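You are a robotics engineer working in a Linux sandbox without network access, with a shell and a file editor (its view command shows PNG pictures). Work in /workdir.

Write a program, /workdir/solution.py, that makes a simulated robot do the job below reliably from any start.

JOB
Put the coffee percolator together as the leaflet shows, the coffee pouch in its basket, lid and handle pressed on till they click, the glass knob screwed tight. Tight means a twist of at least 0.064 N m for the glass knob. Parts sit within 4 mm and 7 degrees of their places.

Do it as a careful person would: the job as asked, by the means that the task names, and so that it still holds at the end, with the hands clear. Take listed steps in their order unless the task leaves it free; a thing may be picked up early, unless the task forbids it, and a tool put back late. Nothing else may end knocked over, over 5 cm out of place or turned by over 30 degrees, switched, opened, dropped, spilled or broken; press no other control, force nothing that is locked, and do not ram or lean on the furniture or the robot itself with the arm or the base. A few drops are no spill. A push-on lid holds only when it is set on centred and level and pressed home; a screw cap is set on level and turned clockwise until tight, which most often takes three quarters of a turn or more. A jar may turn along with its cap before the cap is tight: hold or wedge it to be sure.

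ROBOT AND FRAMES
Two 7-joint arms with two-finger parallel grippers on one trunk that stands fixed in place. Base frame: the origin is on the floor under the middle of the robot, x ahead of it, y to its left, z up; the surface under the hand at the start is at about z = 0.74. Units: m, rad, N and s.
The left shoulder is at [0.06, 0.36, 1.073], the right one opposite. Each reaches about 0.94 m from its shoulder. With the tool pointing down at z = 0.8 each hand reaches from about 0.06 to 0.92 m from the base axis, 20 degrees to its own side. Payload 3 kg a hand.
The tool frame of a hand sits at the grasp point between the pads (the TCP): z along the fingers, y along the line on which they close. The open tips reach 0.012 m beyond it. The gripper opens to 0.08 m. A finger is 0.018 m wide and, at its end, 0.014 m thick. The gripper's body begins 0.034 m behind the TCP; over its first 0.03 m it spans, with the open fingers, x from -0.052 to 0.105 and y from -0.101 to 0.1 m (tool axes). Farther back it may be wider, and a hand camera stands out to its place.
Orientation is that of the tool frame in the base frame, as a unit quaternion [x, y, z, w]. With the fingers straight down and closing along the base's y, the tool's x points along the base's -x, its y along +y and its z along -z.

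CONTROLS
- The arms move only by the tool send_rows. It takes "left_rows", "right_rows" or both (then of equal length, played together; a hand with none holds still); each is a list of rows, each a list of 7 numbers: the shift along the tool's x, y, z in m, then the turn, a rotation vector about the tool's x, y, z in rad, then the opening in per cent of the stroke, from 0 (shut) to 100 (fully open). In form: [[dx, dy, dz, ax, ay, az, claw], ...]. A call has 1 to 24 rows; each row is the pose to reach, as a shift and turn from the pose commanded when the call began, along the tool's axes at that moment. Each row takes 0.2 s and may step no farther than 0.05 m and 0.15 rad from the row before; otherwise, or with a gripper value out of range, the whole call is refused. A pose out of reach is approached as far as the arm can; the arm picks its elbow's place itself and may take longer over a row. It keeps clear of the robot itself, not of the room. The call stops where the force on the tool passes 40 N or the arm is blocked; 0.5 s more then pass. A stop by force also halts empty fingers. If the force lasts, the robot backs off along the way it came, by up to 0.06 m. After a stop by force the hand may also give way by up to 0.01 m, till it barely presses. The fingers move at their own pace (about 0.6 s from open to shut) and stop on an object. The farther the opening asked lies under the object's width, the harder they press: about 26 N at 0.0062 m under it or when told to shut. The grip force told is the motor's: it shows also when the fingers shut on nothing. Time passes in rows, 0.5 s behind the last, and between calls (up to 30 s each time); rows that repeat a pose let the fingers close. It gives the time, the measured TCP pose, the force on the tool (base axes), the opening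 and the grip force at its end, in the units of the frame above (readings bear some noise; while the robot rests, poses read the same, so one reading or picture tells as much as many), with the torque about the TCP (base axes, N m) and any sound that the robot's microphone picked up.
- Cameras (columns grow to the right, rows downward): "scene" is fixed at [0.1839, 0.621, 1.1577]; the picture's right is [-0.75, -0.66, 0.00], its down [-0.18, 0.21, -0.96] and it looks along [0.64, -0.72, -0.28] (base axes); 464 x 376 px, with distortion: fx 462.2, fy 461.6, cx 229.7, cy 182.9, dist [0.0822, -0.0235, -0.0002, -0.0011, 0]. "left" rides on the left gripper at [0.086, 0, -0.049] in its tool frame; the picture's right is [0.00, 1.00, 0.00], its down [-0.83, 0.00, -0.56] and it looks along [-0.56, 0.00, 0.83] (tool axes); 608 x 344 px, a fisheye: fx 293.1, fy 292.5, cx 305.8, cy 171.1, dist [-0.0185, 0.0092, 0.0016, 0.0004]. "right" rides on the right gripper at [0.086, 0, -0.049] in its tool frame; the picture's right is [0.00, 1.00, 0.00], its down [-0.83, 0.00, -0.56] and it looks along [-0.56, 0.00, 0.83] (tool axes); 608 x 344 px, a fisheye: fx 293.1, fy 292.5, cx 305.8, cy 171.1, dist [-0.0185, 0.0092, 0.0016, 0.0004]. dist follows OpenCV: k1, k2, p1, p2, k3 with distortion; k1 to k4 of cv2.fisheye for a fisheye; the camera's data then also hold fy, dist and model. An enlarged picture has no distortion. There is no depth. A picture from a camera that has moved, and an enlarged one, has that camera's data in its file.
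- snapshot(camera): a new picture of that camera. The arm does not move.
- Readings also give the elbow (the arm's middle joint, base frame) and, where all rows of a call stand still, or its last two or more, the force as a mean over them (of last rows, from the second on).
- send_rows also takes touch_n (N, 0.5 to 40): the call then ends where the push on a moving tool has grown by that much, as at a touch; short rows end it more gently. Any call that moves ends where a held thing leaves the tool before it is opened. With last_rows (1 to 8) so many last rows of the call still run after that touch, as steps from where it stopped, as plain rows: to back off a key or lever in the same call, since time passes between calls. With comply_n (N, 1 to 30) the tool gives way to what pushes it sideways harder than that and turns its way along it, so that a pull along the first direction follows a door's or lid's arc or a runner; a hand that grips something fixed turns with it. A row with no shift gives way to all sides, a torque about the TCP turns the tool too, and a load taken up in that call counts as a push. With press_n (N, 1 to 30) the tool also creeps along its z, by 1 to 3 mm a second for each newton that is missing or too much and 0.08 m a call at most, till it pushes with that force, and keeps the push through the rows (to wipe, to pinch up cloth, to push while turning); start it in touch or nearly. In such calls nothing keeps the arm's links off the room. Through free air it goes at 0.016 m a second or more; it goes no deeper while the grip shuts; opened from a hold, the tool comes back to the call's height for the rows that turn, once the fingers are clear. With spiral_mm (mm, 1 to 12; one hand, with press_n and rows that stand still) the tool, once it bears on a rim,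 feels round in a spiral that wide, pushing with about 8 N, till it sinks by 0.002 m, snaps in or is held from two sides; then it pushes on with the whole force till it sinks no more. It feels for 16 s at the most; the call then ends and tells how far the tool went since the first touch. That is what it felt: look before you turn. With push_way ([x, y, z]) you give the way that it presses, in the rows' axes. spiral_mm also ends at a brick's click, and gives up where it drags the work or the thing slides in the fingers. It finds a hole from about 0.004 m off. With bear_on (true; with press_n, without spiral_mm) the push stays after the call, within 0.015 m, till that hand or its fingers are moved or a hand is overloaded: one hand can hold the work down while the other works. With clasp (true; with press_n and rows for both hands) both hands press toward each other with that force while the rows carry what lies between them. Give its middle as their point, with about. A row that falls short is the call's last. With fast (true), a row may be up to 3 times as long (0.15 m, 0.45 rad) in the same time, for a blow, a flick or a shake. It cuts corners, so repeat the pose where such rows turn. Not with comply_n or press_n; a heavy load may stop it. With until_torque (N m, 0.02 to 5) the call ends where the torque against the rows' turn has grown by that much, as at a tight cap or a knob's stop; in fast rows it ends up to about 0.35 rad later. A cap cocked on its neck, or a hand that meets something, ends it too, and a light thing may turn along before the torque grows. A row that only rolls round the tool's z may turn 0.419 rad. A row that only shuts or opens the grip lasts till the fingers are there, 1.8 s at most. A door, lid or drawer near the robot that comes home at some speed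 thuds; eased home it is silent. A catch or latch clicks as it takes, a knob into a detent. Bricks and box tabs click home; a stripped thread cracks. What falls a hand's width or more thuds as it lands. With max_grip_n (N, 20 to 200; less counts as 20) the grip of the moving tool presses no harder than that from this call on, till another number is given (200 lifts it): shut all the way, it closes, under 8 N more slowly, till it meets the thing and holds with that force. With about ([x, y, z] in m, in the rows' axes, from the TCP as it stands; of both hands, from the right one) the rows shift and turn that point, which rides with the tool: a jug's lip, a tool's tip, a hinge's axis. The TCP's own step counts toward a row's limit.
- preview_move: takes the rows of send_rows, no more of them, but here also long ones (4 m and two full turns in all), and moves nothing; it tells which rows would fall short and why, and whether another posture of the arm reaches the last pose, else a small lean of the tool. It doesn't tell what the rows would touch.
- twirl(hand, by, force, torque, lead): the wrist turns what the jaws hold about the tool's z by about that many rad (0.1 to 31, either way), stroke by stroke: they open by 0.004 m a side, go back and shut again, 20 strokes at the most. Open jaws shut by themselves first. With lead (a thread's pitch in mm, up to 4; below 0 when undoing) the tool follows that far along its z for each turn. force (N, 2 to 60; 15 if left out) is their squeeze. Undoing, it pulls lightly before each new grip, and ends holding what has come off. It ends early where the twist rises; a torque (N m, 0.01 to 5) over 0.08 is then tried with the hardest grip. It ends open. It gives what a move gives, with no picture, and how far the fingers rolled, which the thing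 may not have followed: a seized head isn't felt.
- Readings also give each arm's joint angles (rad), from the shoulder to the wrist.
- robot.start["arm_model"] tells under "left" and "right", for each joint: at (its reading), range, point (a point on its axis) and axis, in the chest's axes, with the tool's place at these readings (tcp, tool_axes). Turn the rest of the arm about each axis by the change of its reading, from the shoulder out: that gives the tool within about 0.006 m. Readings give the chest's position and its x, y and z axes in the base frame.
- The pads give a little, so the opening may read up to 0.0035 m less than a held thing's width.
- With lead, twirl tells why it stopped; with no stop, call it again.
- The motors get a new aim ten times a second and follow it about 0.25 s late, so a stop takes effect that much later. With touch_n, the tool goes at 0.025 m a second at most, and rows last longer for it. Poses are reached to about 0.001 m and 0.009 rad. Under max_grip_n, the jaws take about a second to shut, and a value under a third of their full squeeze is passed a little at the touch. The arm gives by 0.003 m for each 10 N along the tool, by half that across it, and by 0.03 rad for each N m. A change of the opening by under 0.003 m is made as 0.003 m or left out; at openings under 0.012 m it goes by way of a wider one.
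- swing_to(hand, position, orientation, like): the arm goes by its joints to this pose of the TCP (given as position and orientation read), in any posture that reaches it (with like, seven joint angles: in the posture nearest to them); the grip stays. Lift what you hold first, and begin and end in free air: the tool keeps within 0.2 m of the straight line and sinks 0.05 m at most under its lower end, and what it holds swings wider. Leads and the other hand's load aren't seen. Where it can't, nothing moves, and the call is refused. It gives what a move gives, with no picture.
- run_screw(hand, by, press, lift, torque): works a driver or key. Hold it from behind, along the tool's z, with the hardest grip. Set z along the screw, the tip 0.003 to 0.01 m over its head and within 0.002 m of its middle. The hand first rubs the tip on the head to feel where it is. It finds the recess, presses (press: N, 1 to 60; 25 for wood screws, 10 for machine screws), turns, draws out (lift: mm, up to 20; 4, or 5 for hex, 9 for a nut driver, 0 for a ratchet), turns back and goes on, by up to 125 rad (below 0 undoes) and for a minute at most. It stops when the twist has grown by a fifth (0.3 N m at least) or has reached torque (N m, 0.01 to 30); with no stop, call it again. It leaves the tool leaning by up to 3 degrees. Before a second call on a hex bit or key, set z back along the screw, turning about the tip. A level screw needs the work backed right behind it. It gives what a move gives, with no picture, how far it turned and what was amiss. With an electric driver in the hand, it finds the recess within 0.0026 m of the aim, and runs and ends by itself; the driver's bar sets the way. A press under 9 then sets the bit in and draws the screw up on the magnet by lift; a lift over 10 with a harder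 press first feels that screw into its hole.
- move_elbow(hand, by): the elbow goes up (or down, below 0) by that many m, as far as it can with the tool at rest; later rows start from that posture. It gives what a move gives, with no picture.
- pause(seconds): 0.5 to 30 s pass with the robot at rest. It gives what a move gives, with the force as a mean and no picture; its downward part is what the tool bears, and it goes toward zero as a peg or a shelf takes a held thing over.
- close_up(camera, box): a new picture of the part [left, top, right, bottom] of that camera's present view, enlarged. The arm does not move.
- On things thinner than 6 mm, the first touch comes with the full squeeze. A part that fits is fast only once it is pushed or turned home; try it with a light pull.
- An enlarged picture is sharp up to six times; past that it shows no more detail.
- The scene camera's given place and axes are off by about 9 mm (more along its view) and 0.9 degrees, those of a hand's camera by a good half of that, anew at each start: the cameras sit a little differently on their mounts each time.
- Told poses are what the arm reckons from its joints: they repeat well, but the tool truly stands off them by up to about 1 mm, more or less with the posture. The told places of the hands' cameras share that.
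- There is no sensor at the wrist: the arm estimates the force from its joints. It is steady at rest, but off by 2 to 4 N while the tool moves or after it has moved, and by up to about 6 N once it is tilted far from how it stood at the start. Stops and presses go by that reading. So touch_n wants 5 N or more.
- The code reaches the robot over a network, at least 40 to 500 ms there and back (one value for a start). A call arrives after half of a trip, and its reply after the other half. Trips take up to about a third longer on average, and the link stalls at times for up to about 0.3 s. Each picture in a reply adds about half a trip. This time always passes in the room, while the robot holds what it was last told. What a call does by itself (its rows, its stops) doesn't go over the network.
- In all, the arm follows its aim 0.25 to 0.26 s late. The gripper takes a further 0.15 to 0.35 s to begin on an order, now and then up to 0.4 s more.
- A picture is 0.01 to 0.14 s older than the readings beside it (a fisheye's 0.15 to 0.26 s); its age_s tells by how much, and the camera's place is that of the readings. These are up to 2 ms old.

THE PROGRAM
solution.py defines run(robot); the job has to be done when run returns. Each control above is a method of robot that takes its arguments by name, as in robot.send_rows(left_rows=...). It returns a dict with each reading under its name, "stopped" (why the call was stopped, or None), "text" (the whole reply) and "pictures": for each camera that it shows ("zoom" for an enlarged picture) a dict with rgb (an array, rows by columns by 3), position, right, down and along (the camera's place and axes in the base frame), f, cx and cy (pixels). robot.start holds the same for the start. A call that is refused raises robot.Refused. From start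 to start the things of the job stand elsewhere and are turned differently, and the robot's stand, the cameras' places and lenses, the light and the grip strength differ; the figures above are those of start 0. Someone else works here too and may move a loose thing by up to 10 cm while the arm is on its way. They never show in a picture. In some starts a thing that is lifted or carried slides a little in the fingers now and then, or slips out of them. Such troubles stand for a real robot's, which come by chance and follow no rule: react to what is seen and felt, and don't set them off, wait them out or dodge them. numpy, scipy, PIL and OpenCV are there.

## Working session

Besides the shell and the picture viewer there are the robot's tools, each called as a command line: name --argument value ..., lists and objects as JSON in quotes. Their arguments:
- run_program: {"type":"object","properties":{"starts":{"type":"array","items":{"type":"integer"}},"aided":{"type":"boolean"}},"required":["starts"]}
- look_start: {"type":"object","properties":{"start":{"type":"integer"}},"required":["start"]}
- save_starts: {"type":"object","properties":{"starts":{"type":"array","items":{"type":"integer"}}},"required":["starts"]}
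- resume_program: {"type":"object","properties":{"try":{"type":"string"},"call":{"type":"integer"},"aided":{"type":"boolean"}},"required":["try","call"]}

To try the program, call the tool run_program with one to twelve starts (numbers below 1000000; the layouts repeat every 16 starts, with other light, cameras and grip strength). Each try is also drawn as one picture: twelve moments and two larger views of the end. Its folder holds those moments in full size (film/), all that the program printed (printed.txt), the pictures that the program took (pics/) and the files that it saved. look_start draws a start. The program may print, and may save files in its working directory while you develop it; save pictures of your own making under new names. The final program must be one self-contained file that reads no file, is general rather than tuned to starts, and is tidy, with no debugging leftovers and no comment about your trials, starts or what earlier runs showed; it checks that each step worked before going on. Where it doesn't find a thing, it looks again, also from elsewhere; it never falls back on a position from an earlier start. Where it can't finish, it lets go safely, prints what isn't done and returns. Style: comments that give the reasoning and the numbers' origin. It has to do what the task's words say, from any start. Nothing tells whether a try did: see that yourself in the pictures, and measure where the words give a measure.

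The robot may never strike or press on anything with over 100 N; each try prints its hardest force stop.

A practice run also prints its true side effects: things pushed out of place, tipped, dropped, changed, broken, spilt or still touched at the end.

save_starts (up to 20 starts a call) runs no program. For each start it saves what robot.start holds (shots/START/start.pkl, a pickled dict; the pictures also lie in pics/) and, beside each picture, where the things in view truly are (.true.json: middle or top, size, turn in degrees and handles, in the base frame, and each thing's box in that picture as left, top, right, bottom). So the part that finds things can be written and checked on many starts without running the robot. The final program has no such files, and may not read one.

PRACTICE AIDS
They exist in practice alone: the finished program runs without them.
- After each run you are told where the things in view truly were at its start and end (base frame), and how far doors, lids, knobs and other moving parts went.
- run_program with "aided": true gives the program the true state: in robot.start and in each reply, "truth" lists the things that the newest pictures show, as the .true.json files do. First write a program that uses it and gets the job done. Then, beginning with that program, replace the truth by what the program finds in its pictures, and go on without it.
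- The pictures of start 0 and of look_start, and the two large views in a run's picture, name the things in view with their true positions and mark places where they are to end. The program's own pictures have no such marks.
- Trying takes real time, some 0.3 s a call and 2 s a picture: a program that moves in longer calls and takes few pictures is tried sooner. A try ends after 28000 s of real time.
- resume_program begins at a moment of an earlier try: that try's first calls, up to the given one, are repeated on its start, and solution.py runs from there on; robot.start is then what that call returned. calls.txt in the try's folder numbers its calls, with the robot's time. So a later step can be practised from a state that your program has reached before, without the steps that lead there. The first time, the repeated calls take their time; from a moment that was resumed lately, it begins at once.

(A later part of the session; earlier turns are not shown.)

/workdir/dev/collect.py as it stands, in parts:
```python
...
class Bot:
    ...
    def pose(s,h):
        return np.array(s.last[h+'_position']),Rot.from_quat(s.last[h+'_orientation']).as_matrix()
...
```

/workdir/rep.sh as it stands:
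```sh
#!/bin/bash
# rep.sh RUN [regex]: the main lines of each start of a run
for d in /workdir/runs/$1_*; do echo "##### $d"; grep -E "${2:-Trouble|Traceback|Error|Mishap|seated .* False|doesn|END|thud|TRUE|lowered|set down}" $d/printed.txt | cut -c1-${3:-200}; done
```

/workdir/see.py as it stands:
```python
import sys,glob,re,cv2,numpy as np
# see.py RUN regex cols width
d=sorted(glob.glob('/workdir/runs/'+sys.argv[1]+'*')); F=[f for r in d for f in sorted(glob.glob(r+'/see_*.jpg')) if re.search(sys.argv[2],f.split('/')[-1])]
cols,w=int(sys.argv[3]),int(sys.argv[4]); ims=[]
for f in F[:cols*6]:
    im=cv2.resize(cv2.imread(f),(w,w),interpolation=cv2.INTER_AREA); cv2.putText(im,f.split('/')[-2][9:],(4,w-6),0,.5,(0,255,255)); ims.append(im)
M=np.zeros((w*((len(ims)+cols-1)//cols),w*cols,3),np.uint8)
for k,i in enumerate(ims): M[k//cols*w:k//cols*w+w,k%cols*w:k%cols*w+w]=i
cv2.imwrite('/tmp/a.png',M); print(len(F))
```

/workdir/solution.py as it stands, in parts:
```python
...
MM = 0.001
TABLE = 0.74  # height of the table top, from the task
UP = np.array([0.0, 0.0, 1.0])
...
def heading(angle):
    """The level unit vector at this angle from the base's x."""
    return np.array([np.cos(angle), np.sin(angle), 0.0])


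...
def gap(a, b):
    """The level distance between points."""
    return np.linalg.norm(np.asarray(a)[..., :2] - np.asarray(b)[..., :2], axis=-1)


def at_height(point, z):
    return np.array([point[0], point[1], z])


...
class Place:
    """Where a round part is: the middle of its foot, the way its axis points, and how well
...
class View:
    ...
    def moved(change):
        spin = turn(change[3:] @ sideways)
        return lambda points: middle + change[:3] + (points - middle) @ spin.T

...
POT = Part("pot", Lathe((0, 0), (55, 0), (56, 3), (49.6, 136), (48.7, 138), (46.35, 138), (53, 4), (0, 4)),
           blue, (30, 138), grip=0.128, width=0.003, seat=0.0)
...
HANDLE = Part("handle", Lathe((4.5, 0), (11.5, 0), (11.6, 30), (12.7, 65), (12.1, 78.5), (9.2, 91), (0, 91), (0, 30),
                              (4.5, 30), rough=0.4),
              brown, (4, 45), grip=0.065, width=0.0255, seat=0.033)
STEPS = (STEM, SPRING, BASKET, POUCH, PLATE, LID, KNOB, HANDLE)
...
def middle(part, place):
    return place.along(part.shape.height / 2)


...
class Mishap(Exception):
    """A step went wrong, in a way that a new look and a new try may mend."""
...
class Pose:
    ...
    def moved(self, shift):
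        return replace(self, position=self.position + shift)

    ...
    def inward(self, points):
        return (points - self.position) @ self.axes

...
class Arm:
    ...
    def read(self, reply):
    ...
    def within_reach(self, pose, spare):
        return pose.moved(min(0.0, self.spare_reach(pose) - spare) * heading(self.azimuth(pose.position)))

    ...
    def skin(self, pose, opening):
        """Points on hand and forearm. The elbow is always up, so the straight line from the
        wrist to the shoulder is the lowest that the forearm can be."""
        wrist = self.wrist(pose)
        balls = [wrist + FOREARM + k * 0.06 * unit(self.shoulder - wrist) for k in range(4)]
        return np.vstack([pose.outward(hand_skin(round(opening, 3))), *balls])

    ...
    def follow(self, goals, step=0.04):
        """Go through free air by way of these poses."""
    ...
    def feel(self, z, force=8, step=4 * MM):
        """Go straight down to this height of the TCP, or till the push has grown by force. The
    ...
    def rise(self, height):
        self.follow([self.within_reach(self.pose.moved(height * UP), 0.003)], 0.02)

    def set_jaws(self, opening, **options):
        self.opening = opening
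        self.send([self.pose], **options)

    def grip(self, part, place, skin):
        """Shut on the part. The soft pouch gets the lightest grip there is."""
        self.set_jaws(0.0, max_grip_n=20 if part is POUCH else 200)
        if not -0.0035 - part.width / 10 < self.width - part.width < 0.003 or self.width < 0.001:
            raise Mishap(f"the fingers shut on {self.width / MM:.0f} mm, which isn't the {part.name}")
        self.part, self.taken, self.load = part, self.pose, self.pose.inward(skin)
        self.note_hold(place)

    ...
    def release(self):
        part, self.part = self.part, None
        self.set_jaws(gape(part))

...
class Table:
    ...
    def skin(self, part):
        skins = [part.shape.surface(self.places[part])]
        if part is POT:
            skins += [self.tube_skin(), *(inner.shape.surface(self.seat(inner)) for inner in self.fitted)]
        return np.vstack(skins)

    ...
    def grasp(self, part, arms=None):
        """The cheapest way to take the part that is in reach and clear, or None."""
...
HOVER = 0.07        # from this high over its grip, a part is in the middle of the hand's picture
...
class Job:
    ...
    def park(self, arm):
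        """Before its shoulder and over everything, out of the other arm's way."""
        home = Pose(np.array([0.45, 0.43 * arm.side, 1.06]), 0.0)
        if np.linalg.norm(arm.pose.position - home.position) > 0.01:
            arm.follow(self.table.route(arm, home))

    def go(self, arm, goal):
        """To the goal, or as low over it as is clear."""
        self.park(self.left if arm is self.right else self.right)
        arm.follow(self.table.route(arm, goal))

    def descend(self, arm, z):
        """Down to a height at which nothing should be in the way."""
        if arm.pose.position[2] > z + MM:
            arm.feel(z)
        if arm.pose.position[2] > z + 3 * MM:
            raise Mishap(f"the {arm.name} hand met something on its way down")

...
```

```bash
cd /workdir && python3 see.py 019 "fit_handle" 5 300 && ./rep.sh 019 "fit_handle|spiral|snap|seated handle" 200 | grep -v -E "np.float" | tail -40; ./rep.sh 019 "spiral" 400 | sed 's/.push_way.*}//' 
```

```text
16
##### /workdir/runs/019_start0
##### /workdir/runs/019_start1
[272 504s]   send r {'touch_n': 24} [ 0.6888 -0.0145  0.9036] F [-3.2, -1.1, 0.2] w 0.031 heard: snap stopped in row 19 (right hand): the force on the tool change
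[364 676s]   see fit_handle pin m0.86 at [ 0.6491 -0.0846  0.775 ] moved [-0.6 -6.3  2. ] lean 0.0 
[382 718s]   see fit_handle pin m0.67 at [ 0.6419 -0.074   0.7743] moved [-7.8  4.3  1.3] lean 0.0 
[392 738s]   see fit_handle pin m0.49 at [ 0.6408 -0.0694  0.7705] moved [-8.9  8.9 -2.5] lean 0.0 
[444 848s]   see fit_handle pin m0.86 at [ 0.6392 -0.0827  0.7743] moved [-1.  -5.8  1.3] lean 0.0 
[461 888s]   see fit_handle pin m0.67 at [ 0.6303 -0.0763  0.7744] moved [-9.8  0.6  1.4] lean 0.0 
[472 908s]   see fit_handle pin m0.45 at [ 0.6399 -0.0645  0.772 ] moved [-0.2 12.4 -1. ] lean 0.0 
[516 1005s]   see fit_handle pin m0.68 at [ 0.6295 -0.0776  0.7744] moved [-1.3 -5.4  1.4] lean 0.0 
[533 1046s]   see fit_handle pin m0.41 at [ 0.6288 -0.0649  0.7707] moved [-2.   7.3 -2.3] lean 0.0 
[544 1065s]   see fit_handle pin m0.41 at [ 0.629  -0.0659  0.7719] moved [-1.9  6.3 -1.1] lean 0.0 
[596 1172s]   see fit_handle pin m0.70 at [ 0.6197 -0.066   0.7741] moved [-2.5 -5.2  1.1] lean 0.0 
[609 1196s]   send r {'touch_n': 24} [ 0.6199 -0.0628  0.835 ] F [-1.2, -0.6, 0.5] w 0.0248 heard: snap stopped in row 11 (right hand): the force on the tool change
[616 1211s]   see is_seated handle m0.75 at [ 0.6202 -0.0624  0.7732] moved [-1.9  2.4 -0. ] lean 0.2 err [ 0.1 -0.3  1.7] tilt 0
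[616 1211s] seated handle True {'centre': [0.62, -0.062, 0.817], 'tilt': 0, 'foot_top_z': [0.772, 0.863]}
##### /workdir/runs/019_start3
[257 564s]   send r {'touch_n': 24} [ 0.7047 -0.0277  0.9033] F [2.2, 0.6, 1.6] w 0.0305 heard: snap stopped in row 18 (right hand): the force on the tool change
[379 820s]   see fit_handle pin m0.85 at [ 0.6954 -0.1165  0.7747] moved [ 0.1 -6.   1.7] lean 0.0 
[392 854s]   send r {'touch_n': 24} [ 0.6986 -0.1143  0.8305] F [3.5, 1.1, 4.2] w 0.0244 heard: snap stopped in row 16 (right hand): the force on the tool change
[400 872s]   see is_seated handle m0.74 at [ 0.6983 -0.1157  0.7774] moved [ 4.9 -3.   4.2] lean 0.3 err [-0.6 -2.9  5.9] tilt 0
[400 872s] seated handle False {'centre': [0.699, -0.113, 0.817], 'tilt': 0, 'foot_top_z': [0.772, 0.863]}
##### /workdir/runs/019_start4
[326 668s]   send r {'touch_n': 24} [0.6201 0.0797 0.9031] F [0.8, -0.3, 0.4] w 0.0312 heard: snap stopped in row 19 (right hand): the force on the tool change
[423 865s]   see fit_handle pin m0.89 at [ 0.6237 -0.0032  0.7745] moved [-2.9 -4.5  1.5] lean 0.0 
[430 888s]   send r {'touch_n': 24} [ 0.625  -0.0009  0.8338] F [2.1, -0.9, -1.9] w 0.0244 heard: snap stopped in row 13 (right hand): the force on the tool change
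[438 906s]   see is_seated handle m0.76 at [0.6262 0.     0.7751] moved [ 0.5 -0.9  1.2] lean 0.8 err [ 0.9 -1.6  3.6] tilt 0
[438 906s] seated handle True {'centre': [0.625, 0.001, 0.817], 'tilt': 0, 'foot_top_z': [0.772, 0.863]}
##### /workdir/runs/019_start5
[254 456s]   send r {'touch_n': 24} [0.6154 0.0159 0.9034] F [-0.1, -2.4, 1.7] w 0.0316 heard: snap stopped in row 17 (right hand): the force on the tool change
[372 668s]   see fit_handle pin m0.85 at [ 0.6294 -0.0779  0.775 ] moved [-1.  -4.8  2. ] lean 0.0 
[384 704s]   see fit_handle pin m0.48 at [ 0.6362 -0.0778  0.7742] moved [ 5.8 -4.7  1.2] lean 0.0 
[400 729s]   see fit_handle pin m0.39 at [ 0.6397 -0.0782  0.774 ] moved [ 9.3 -5.1  1. ] lean 0.0 
[442 818s]   see fit_handle pin m0.78 at [ 0.6425 -0.0685  0.771 ] moved [-0.5 -1.5 -2. ] lean 0.0 
[451 835s]   send r {'touch_n': 24} [ 0.6439 -0.0712  0.8237] F [-0.6, -2.3, 19.6] w 0.0248 heard: snap 
[460 855s]   see is_seated handle m0.79 at [ 0.6434 -0.0702  0.7746] moved [ 0.3 -1.   1.2] lean 0.3 err [ 1.5 -2.3  3.1] tilt 0
[460 855s] seated handle True {'centre': [0.642, -0.068, 0.817], 'tilt': 0, 'foot_top_z': [0.772, 0.863]}
##### /workdir/runs/019_start6
##### /workdir/runs/019_start0
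##### /workdir/runs/019_start1
[375 706s]   send r {'press_n': 12, 'spiral_mm': 4,  [ 0.6449 -0.0884  0.8638] F [0.9, -1.4, 6.5] w 0.0248 
[403 756s]   send r {'press_n': 12, 'spiral_mm': 4,  [ 0.6425 -0.0721  0.8491] F [-1.5, 0.0, 1.0] w 0.0248 stopped in row 4 (right hand): it sank and bears again, or i
[455 877s]   send r {'press_n': 12, 'spiral_mm': 4,  [ 0.643  -0.0857  0.8337] F [-1.8, -1.2, 0.3] w 0.0248 stopped in row 4 (right hand): it sank and bears again, or i
[527 1036s]   send r {'press_n': 12, 'spiral_mm': 4,  [ 0.6321 -0.0771  0.8338] F [-0.2, -0.6, 0.9] w 0.0248 stopped in row 4 (right hand): it sank and bears again, or i
[607 1192s]   send r {'press_n': 12, 'spiral_mm': 4,  [ 0.6202 -0.0636  0.8364] F [0.0, -1.7, 1.9] w 0.0248 stopped in row 4 (right hand): it sank and bears again, or i
##### /workdir/runs/019_start3
[390 848s]   send r {'press_n': 12, 'spiral_mm': 4,  [ 0.698  -0.1136  0.8355] F [2.1, 1.4, 4.7] w 0.0244 stopped in row 4 (right hand): it sank and bears again, or i
##### /workdir/runs/019_start4
[428 883s]   send r {'press_n': 12, 'spiral_mm': 4,  [ 0.6244 -0.0002  0.8354] F [3.3, -1.2, -1.9] w 0.0244 stopped in row 4 (right hand): it sank and bears again, or i
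##### /workdir/runs/019_start5
[377 693s]   send r {'press_n': 12, 'spiral_mm': 4,  [ 0.625  -0.0775  0.8632] F [-0.7, -1.9, 7.6] w 0.0245 
##### /workdir/runs/019_start6
```

View /tmp/a.png

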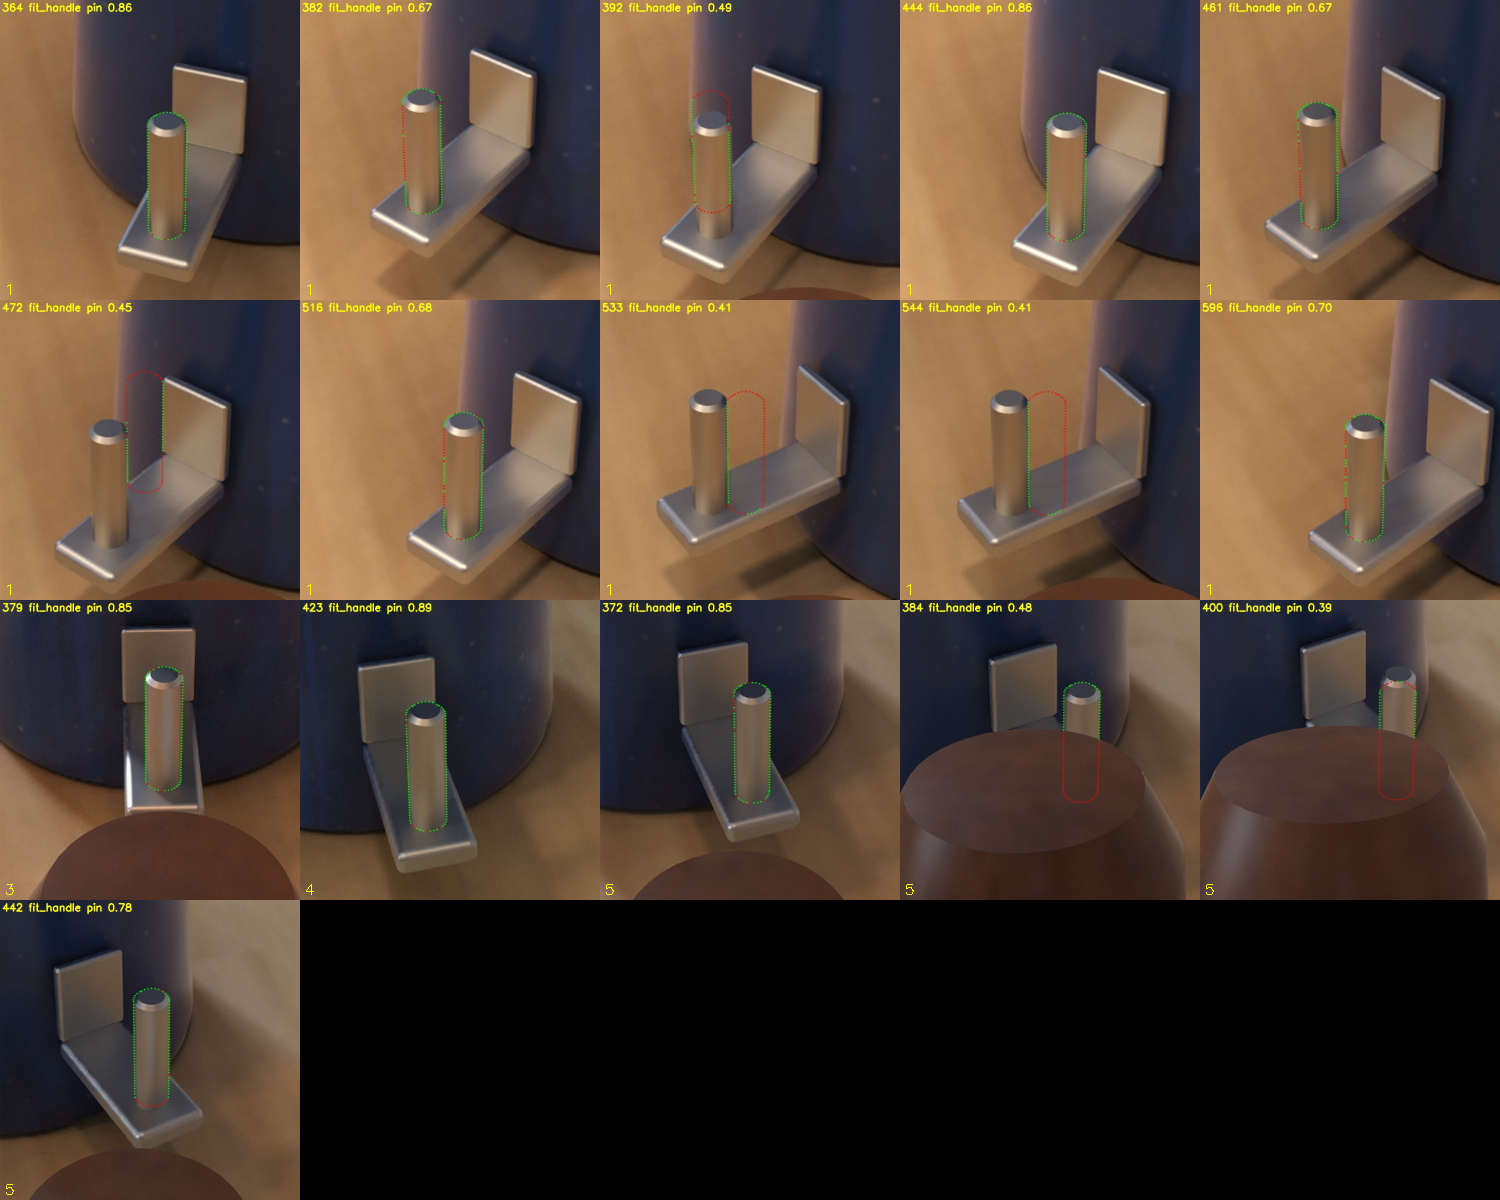

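```bash
cd /workdir && grep -n -B8 -A6 "not in the fingers" runs/019_start6/printed.txt runs/019_start4/printed.txt | cut -c1-260 | sed 's/^runs.019_//;s/.printed.txt//'; ls runs/019_start6 | grep -v see_ ; ls runs/019_start6/film; sed -n 95,108p runs/019_start6/calls.txt; grep -B3 -A8 "shut on 0" runs/019_start0/printed.txt | cut -c1-260
```

```text
start6-6-[78 166s] survey front 0.532 yaw 84 pot 0.63 (0.672,0.033) lid 0.97 (0.744,-0.270) basket 0.68 (0.646,0.276) stem 0.75 (0.792,-0.066) pouch 0.61 (0.763,0.290) plate 0.88 (0.669,-0.404) knob 0.98 (0.700,-0.149) handle 0.65 (0.864,-
start6-7-[78 166s] === FIT stem
start6-8-[83 180s]   see find stem m0.84 at [ 0.792  -0.0662  0.74  ] moved [-0.4 -0.   0. ] lean 0.0 err [-0.  -0.2  0. ] tilt 0
start6-9-[84 182s]   settled in 1 [-0.76 -0.14 -0.2 ] [ 0.7 -2.3 -1.6]
start6-10-[85 185s]   send r {'touch_n': 8} [ 0.7917 -0.0662  0.8723] F [-0.2, -0.2, 0.8] w 0.0239 
start6-11-[86 186s]   send r {'max_grip_n': 200} [ 0.7919 -0.0662  0.8721] F [-0.1, -0.2, 0.6] w 0.0074 
start6-12-[86 186s] picked stem right tilt0 roll0 yaw22 cost1.6 hold [ -0.1   0.3 132.1]
start6-13-[87 188s]   send r {} [ 0.766  -0.0429  0.9817] F [-1.3, -0.7, -0.7] w 0.0 stopped in row 6 (right hand): the held thing left the tool;
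start6:14:Trouble: the stem is not in the fingers.
start6-15-[105 225s]   pot yaw 84 85.0
start6-16-[105 225s] survey front 0.531 yaw 84 pot 0.61 (0.672,0.033) lid 0.98 (0.744,-0.270) basket 0.70 (0.646,0.276) pouch 0.64 (0.764,0.290) plate 0.90 (0.670,-0.405) knob 0.98 (0.700,-0.149) handle 0.67 (0.862,-0.190) spring 0.40 (0.7
start6-17-[119 261s]   pot yaw 84 85.0
start6-18-[119 261s] survey front 0.532 yaw 84 pot 0.71 (0.672,0.033) lid 0.98 (0.744,-0.270) basket 0.70 (0.646,0.276) stem 0.30 (0.655,-0.393) pouch 0.64 (0.764,0.290) knob 0.98 (0.700,-0.148) handle 0.67 (0.862,-0.190) spring 0.47 (0.77
start6-19-[119 261s] === FIT stem
start6-20-[123 277s]   see find stem m0.16 at [ 0.6513 -0.4035  0.74  ] moved [ -3.2 -10.5   0. ] lean 0.0 err [-128.7 -463.5   47. ] tilt 92
--
start4-64-[179 389s] seated spring True {'centre': [0.622, 0.078, 0.815], 'tilt': 0, 'foot_top_z': [0.806, 0.824]}
start4-65-[179 389s] === FIT basket
start4-66-[183 397s]   see find basket m0.84 at [0.7478 0.1268 0.74  ] moved [-0.5  0.4  0. ] lean 0.0 err [0.8 0.8 0. ] tilt 0
start4-67-[184 400s]   settled in 1 [ 0.27  0.42 -0.4 ] [-2.2  0.5  1.9]
start4-68-[185 403s]   send l {'touch_n': 8} [0.7484 0.1273 0.7726] F [-1.3, -1.0, -0.5] w 0.0294 
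start4-69-[186 404s]   send l {'max_grip_n': 200} [0.7484 0.1273 0.7727] F [-1.4, -0.8, -0.4] w 0.0124 
start4-70-[186 404s] picked basket left tilt0 roll0 yaw-154 cost0.7 hold [-0.8  0.1 32.7]
start4-71-[187 406s]   send l {} [0.7438 0.1254 0.9134] F [-1.1, 0.2, -1.1] w 0.0 heard: thud stopped in row 6 (left hand): the held thing left the tool; 
start4:72:Trouble: the basket is not in the fingers.
start4-73-[204 445s]   pot yaw -12 -13.0
start4-74-[204 445s] survey front 0.532 yaw -12 pot 0.34 (0.621,0.080) lid 0.95 (0.743,-0.400) basket 0.80 (0.740,0.148) pouch 0.63 (0.664,-0.021) plate 0.82 (0.595,-0.246) knob 0.95 (0.746,-0.533) handle 0.45 (0.618,-0.550)
start4-75-[204 445s] === FIT basket
start4-76-[210 464s]   see find basket m0.86 at [0.7394 0.1484 0.74  ] moved [-0.5  0.3  0. ] lean 0.0 err [0.4 0.4 0. ] tilt 0
start4-77-[211 466s]   settled in 1 [ 0.06  0.14 -0.2 ] [-6.6  5.9  4.2]
start4-78-[212 470s]   send l {'touch_n': 8} [0.7393 0.1485 0.7712] F [-0.6, 0.1, -0.1] w 0.03 
calls.txt
film
film.png
log.pkl
pics
printed.txt
solution.py
00_0s.png
01_25s.png
02_53s.png
03_72s.png
04_101s.png
05_136s.png
06_177s.png
07_225s.png
08_293s.png
09_347s.png
10_433s.png
11_518s.png
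95 206.5 s send_rows
96 207.6 s pause
97 207.7 s close_up
98 213.2 s send_rows
99 214.4 s send_rows
100 219.2 s send_rows
101 220.3 s pause
102 220.3 s close_up
103 224.2 s send_rows
104 225.3 s pause
105 225.4 s close_up
106 234.7 s send_rows
107 238.1 s send_rows
108 239.2 s pause
[217 481s]   settled in 1 [ 0.21 -0.07  0.4 ] [-6.3  0.  -6. ]
[218 484s]   send r {'touch_n': 8} [ 0.619  -0.3567  0.7568] F [-0.3, 0.2, -1.2] w 0.0322 
[219 486s]   send r {'max_grip_n': 200} [ 0.6189 -0.3568  0.7568] F [-0.3, 0.1, -1.2] w 0.0 
Trouble: the fingers shut on 0 mm, which isn't the plate.
[237 529s] survey front 0.530 yaw 46 lid 0.95 (0.756,-0.316) plate 0.82 (0.595,-0.306) knob 0.90 (0.703,-0.451) handle 0.80 (0.854,-0.062)
[251 567s] survey front 0.530 yaw 46 lid 0.95 (0.756,-0.316) plate 0.87 (0.595,-0.306) knob 0.90 (0.703,-0.451) handle 0.92 (0.854,-0.062)
[266 612s] survey front 0.530 yaw 46 lid 0.95 (0.757,-0.316) plate 0.87 (0.595,-0.306) knob 0.98 (0.703,-0.451) handle 0.92 (0.854,-0.062)
Trouble: can't find the pot.
[283 661s] survey front 0.530 yaw 46 lid 0.96 (0.756,-0.316) plate 0.84 (0.595,-0.306) knob 0.94 (0.703,-0.451) handle 0.80 (0.853,-0.063)
[297 699s] survey front 0.530 yaw 46 lid 0.96 (0.756,-0.316) plate 0.89 (0.595,-0.306) knob 0.94 (0.703,-0.451) handle 0.90 (0.853,-0.062)
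[312 743s] survey front 0.530 yaw 46 lid 0.96 (0.756,-0.316) plate 0.89 (0.595,-0.306) knob 0.98 (0.703,-0.451) handle 0.92 (0.854,-0.063)
Trouble: can't find the pot.
```

```bash
cd /workdir && for d in runs/0*; do grep -l "left the tool" $d/printed.txt 2>/dev/null; done; ls runs/019_start6/*.png runs/*.png 2>/dev/null | head
```

```text
runs/005_start10/printed.txt
runs/019_start4/printed.txt
runs/019_start6/printed.txt
runs/019_start6/film.png
```

```bash
cd /workdir && grep -B4 -A3 "left the tool" runs/005_start10/printed.txt | cut -c1-250; cat > dev/x_slip.py <<'EOF'

np.set_printoptions(precision=4, suppress=True, linewidth=170)
def run(robot):
    job = Job(robot); T = {}
    out = open('dev.txt', 'w')
    def say(*a): print(*a, file=out, flush=True)
    def take(r):
        for t in r.get('truth') or []: T[t['name']] = t
    def true(part): return [t for n, t in T.items() if n.endswith(part.name) and 'burner' not in n][0]
    def tplace(part):
        t = true(part); c = np.array(t['centre']); a = np.radians(t['yaw'])
        if part is HANDLE: return Place(c + heading(a) * .0455, -heading(a))
        if part is POT: job.table.yaw = a; return Place(at_height(c + .002 * heading(a), TABLE), UP)
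        return Place(at_height(c, TABLE), UP)
    take(robot.start)
    for p in (POT, *STEPS):
        try: job.table.places[p] = tplace(p)
        except IndexError: say('unseen', p.name)
    for part in STEPS:
        if part not in job.table.places: continue
        try:
            for k in range(2):
                g = job.table.grasp(part)
                if not g: raise Mishap('no grasp')
                arm = g.arm; job.go(arm, arm.within_reach(g.pose.moved(HOVER * UP), .005)); arm.set_jaws(g.opening)
                job.descend(arm, g.pose.position[2])
                take(robot.snapshot(camera=arm.name)); p = tplace(part)
                d = gap(middle(part, p), middle(part, job.table.places[part]))
                if d < .004: break
                say(part.name, 'MOVED', round(d, 3)); job.table.places[part] = p; arm.rise(.08)
            arm.grip(part, p, job.table.skin(part)); start = arm.pose
            def rep(tag):
                take(robot.snapshot(camera=arm.name)); t = true(part)
                say(part.name, tag, 'tilt_hand %.0f' % np.degrees(arm.pose.tilt), np.round((arm.pose.inward(np.array(t['centre'])) - middle(part, arm.hold)) / MM, 1), 'tilt', t['tilt'], 'w', arm.width)
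            up = arm.within_reach(start.moved(.17 * UP), .004)
            stage = 'lift'; arm.follow([up], 0.01); 
            stage = 'carry'; arm.follow([up.moved(np.array([-.1, 0, 0])), up.moved(np.array([-.1, .08 * arm.side, 0])), up], 0.02)
            stage = 'rest'; arm.read(robot.pause(seconds=8)); rep('held')
            stage = 'down'; arm.follow([start.moved(.015 * UP)], 0.02); arm.feel(start.position[2]); rep('down'); arm.release(); arm.rise(.06)
        except Mishap as e:
            say(part.name, 'MISHAP', e, stage, 'hand moved', np.round(arm.pose.position - start.position, 3))
            robot.pause(seconds=2); take(robot.snapshot(camera='scene')); take(robot.snapshot(camera=arm.name)); t = true(part)
            say('   now', np.round(np.array(t['centre']) - middle(part, p), 3), 'tilt', t['tilt'], t['foot_top_z'])
            arm.part = None; arm.set_jaws(.04)
    for a in job.arms: job.park(a)
EOF
cat src/[a-y]_*.py dev/x_slip.py > solution.py; python3 -m py_compile solution.py
```

```text
stem 11.7 [0.667, 0.2011, 0.8688] [0.0, 1.0, 0.001, 0.002] F [-0.6, -0.3, 1.8] T [0.05, 0.0, 0.12] w 0.0076 28.9 |  {}
stem 13.5 [0.6669, 0.2007, 1.0498] [0.001, 1.0, 0.002, -0.003] F [-0.6, 0.7, 0.1] T [-0.11, -0.07, 0.15] w 0.0074 28.7 |  {}
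spring 49.7 [0.7961, 0.277, 0.7577] [0.003, 1.0, 0.0, 0.004] F [-0.1, 0.0, 0.2] T [-0.01, 0.0, 0.13] w 0.0153 21.1 |  {}
spring 52.2 [0.7965, 0.2774, 1.0499] [0.0, 1.0, 0.001, -0.001] F [-0.3, 0.7, 0.0] T [-0.06, -0.06, 0.07] w 0.0153 21.2 |  {}
stopped stopped in row 13 (left hand): the held thing left the tool; the commanded pose is now the measured one
pouch 87.1 [0.7741, 0.1651, 0.7657] [0.0, 1.0, -0.004, 0.003] F [0.5, -0.1, 0.6] T [0.05, 0.1, 0.23] w 0.0512 19.2 |  {}
stopped stopped in row 7 (left hand): the held thing left the tool; the commanded pose is now the measured one
pouch 89.6 [0.7749, 0.1642, 0.9996] [0.0, 1.0, 0.002, -0.001] F [0.4, 0.5, -0.4] T [0.02, 0.09, 0.03] w 0.0307 0.0 |  {}
basket 129.9 [0.5947, 0.0059, 0.7722] [0.708, 0.706, -0.001, 0.002] F [-0.3, 1.0, 0.4] T [-0.05, 0.11, 0.25] w 0.0134 20.6 |  {}
basket 132.3 [0.5953, 0.0063, 1.05] [0.708, 0.707, 0.0, -0.001] F [1.1, -0.2, -0.8] T [0.02, 0.21, 0.08] w 0.0133 19.6 |  {}
```

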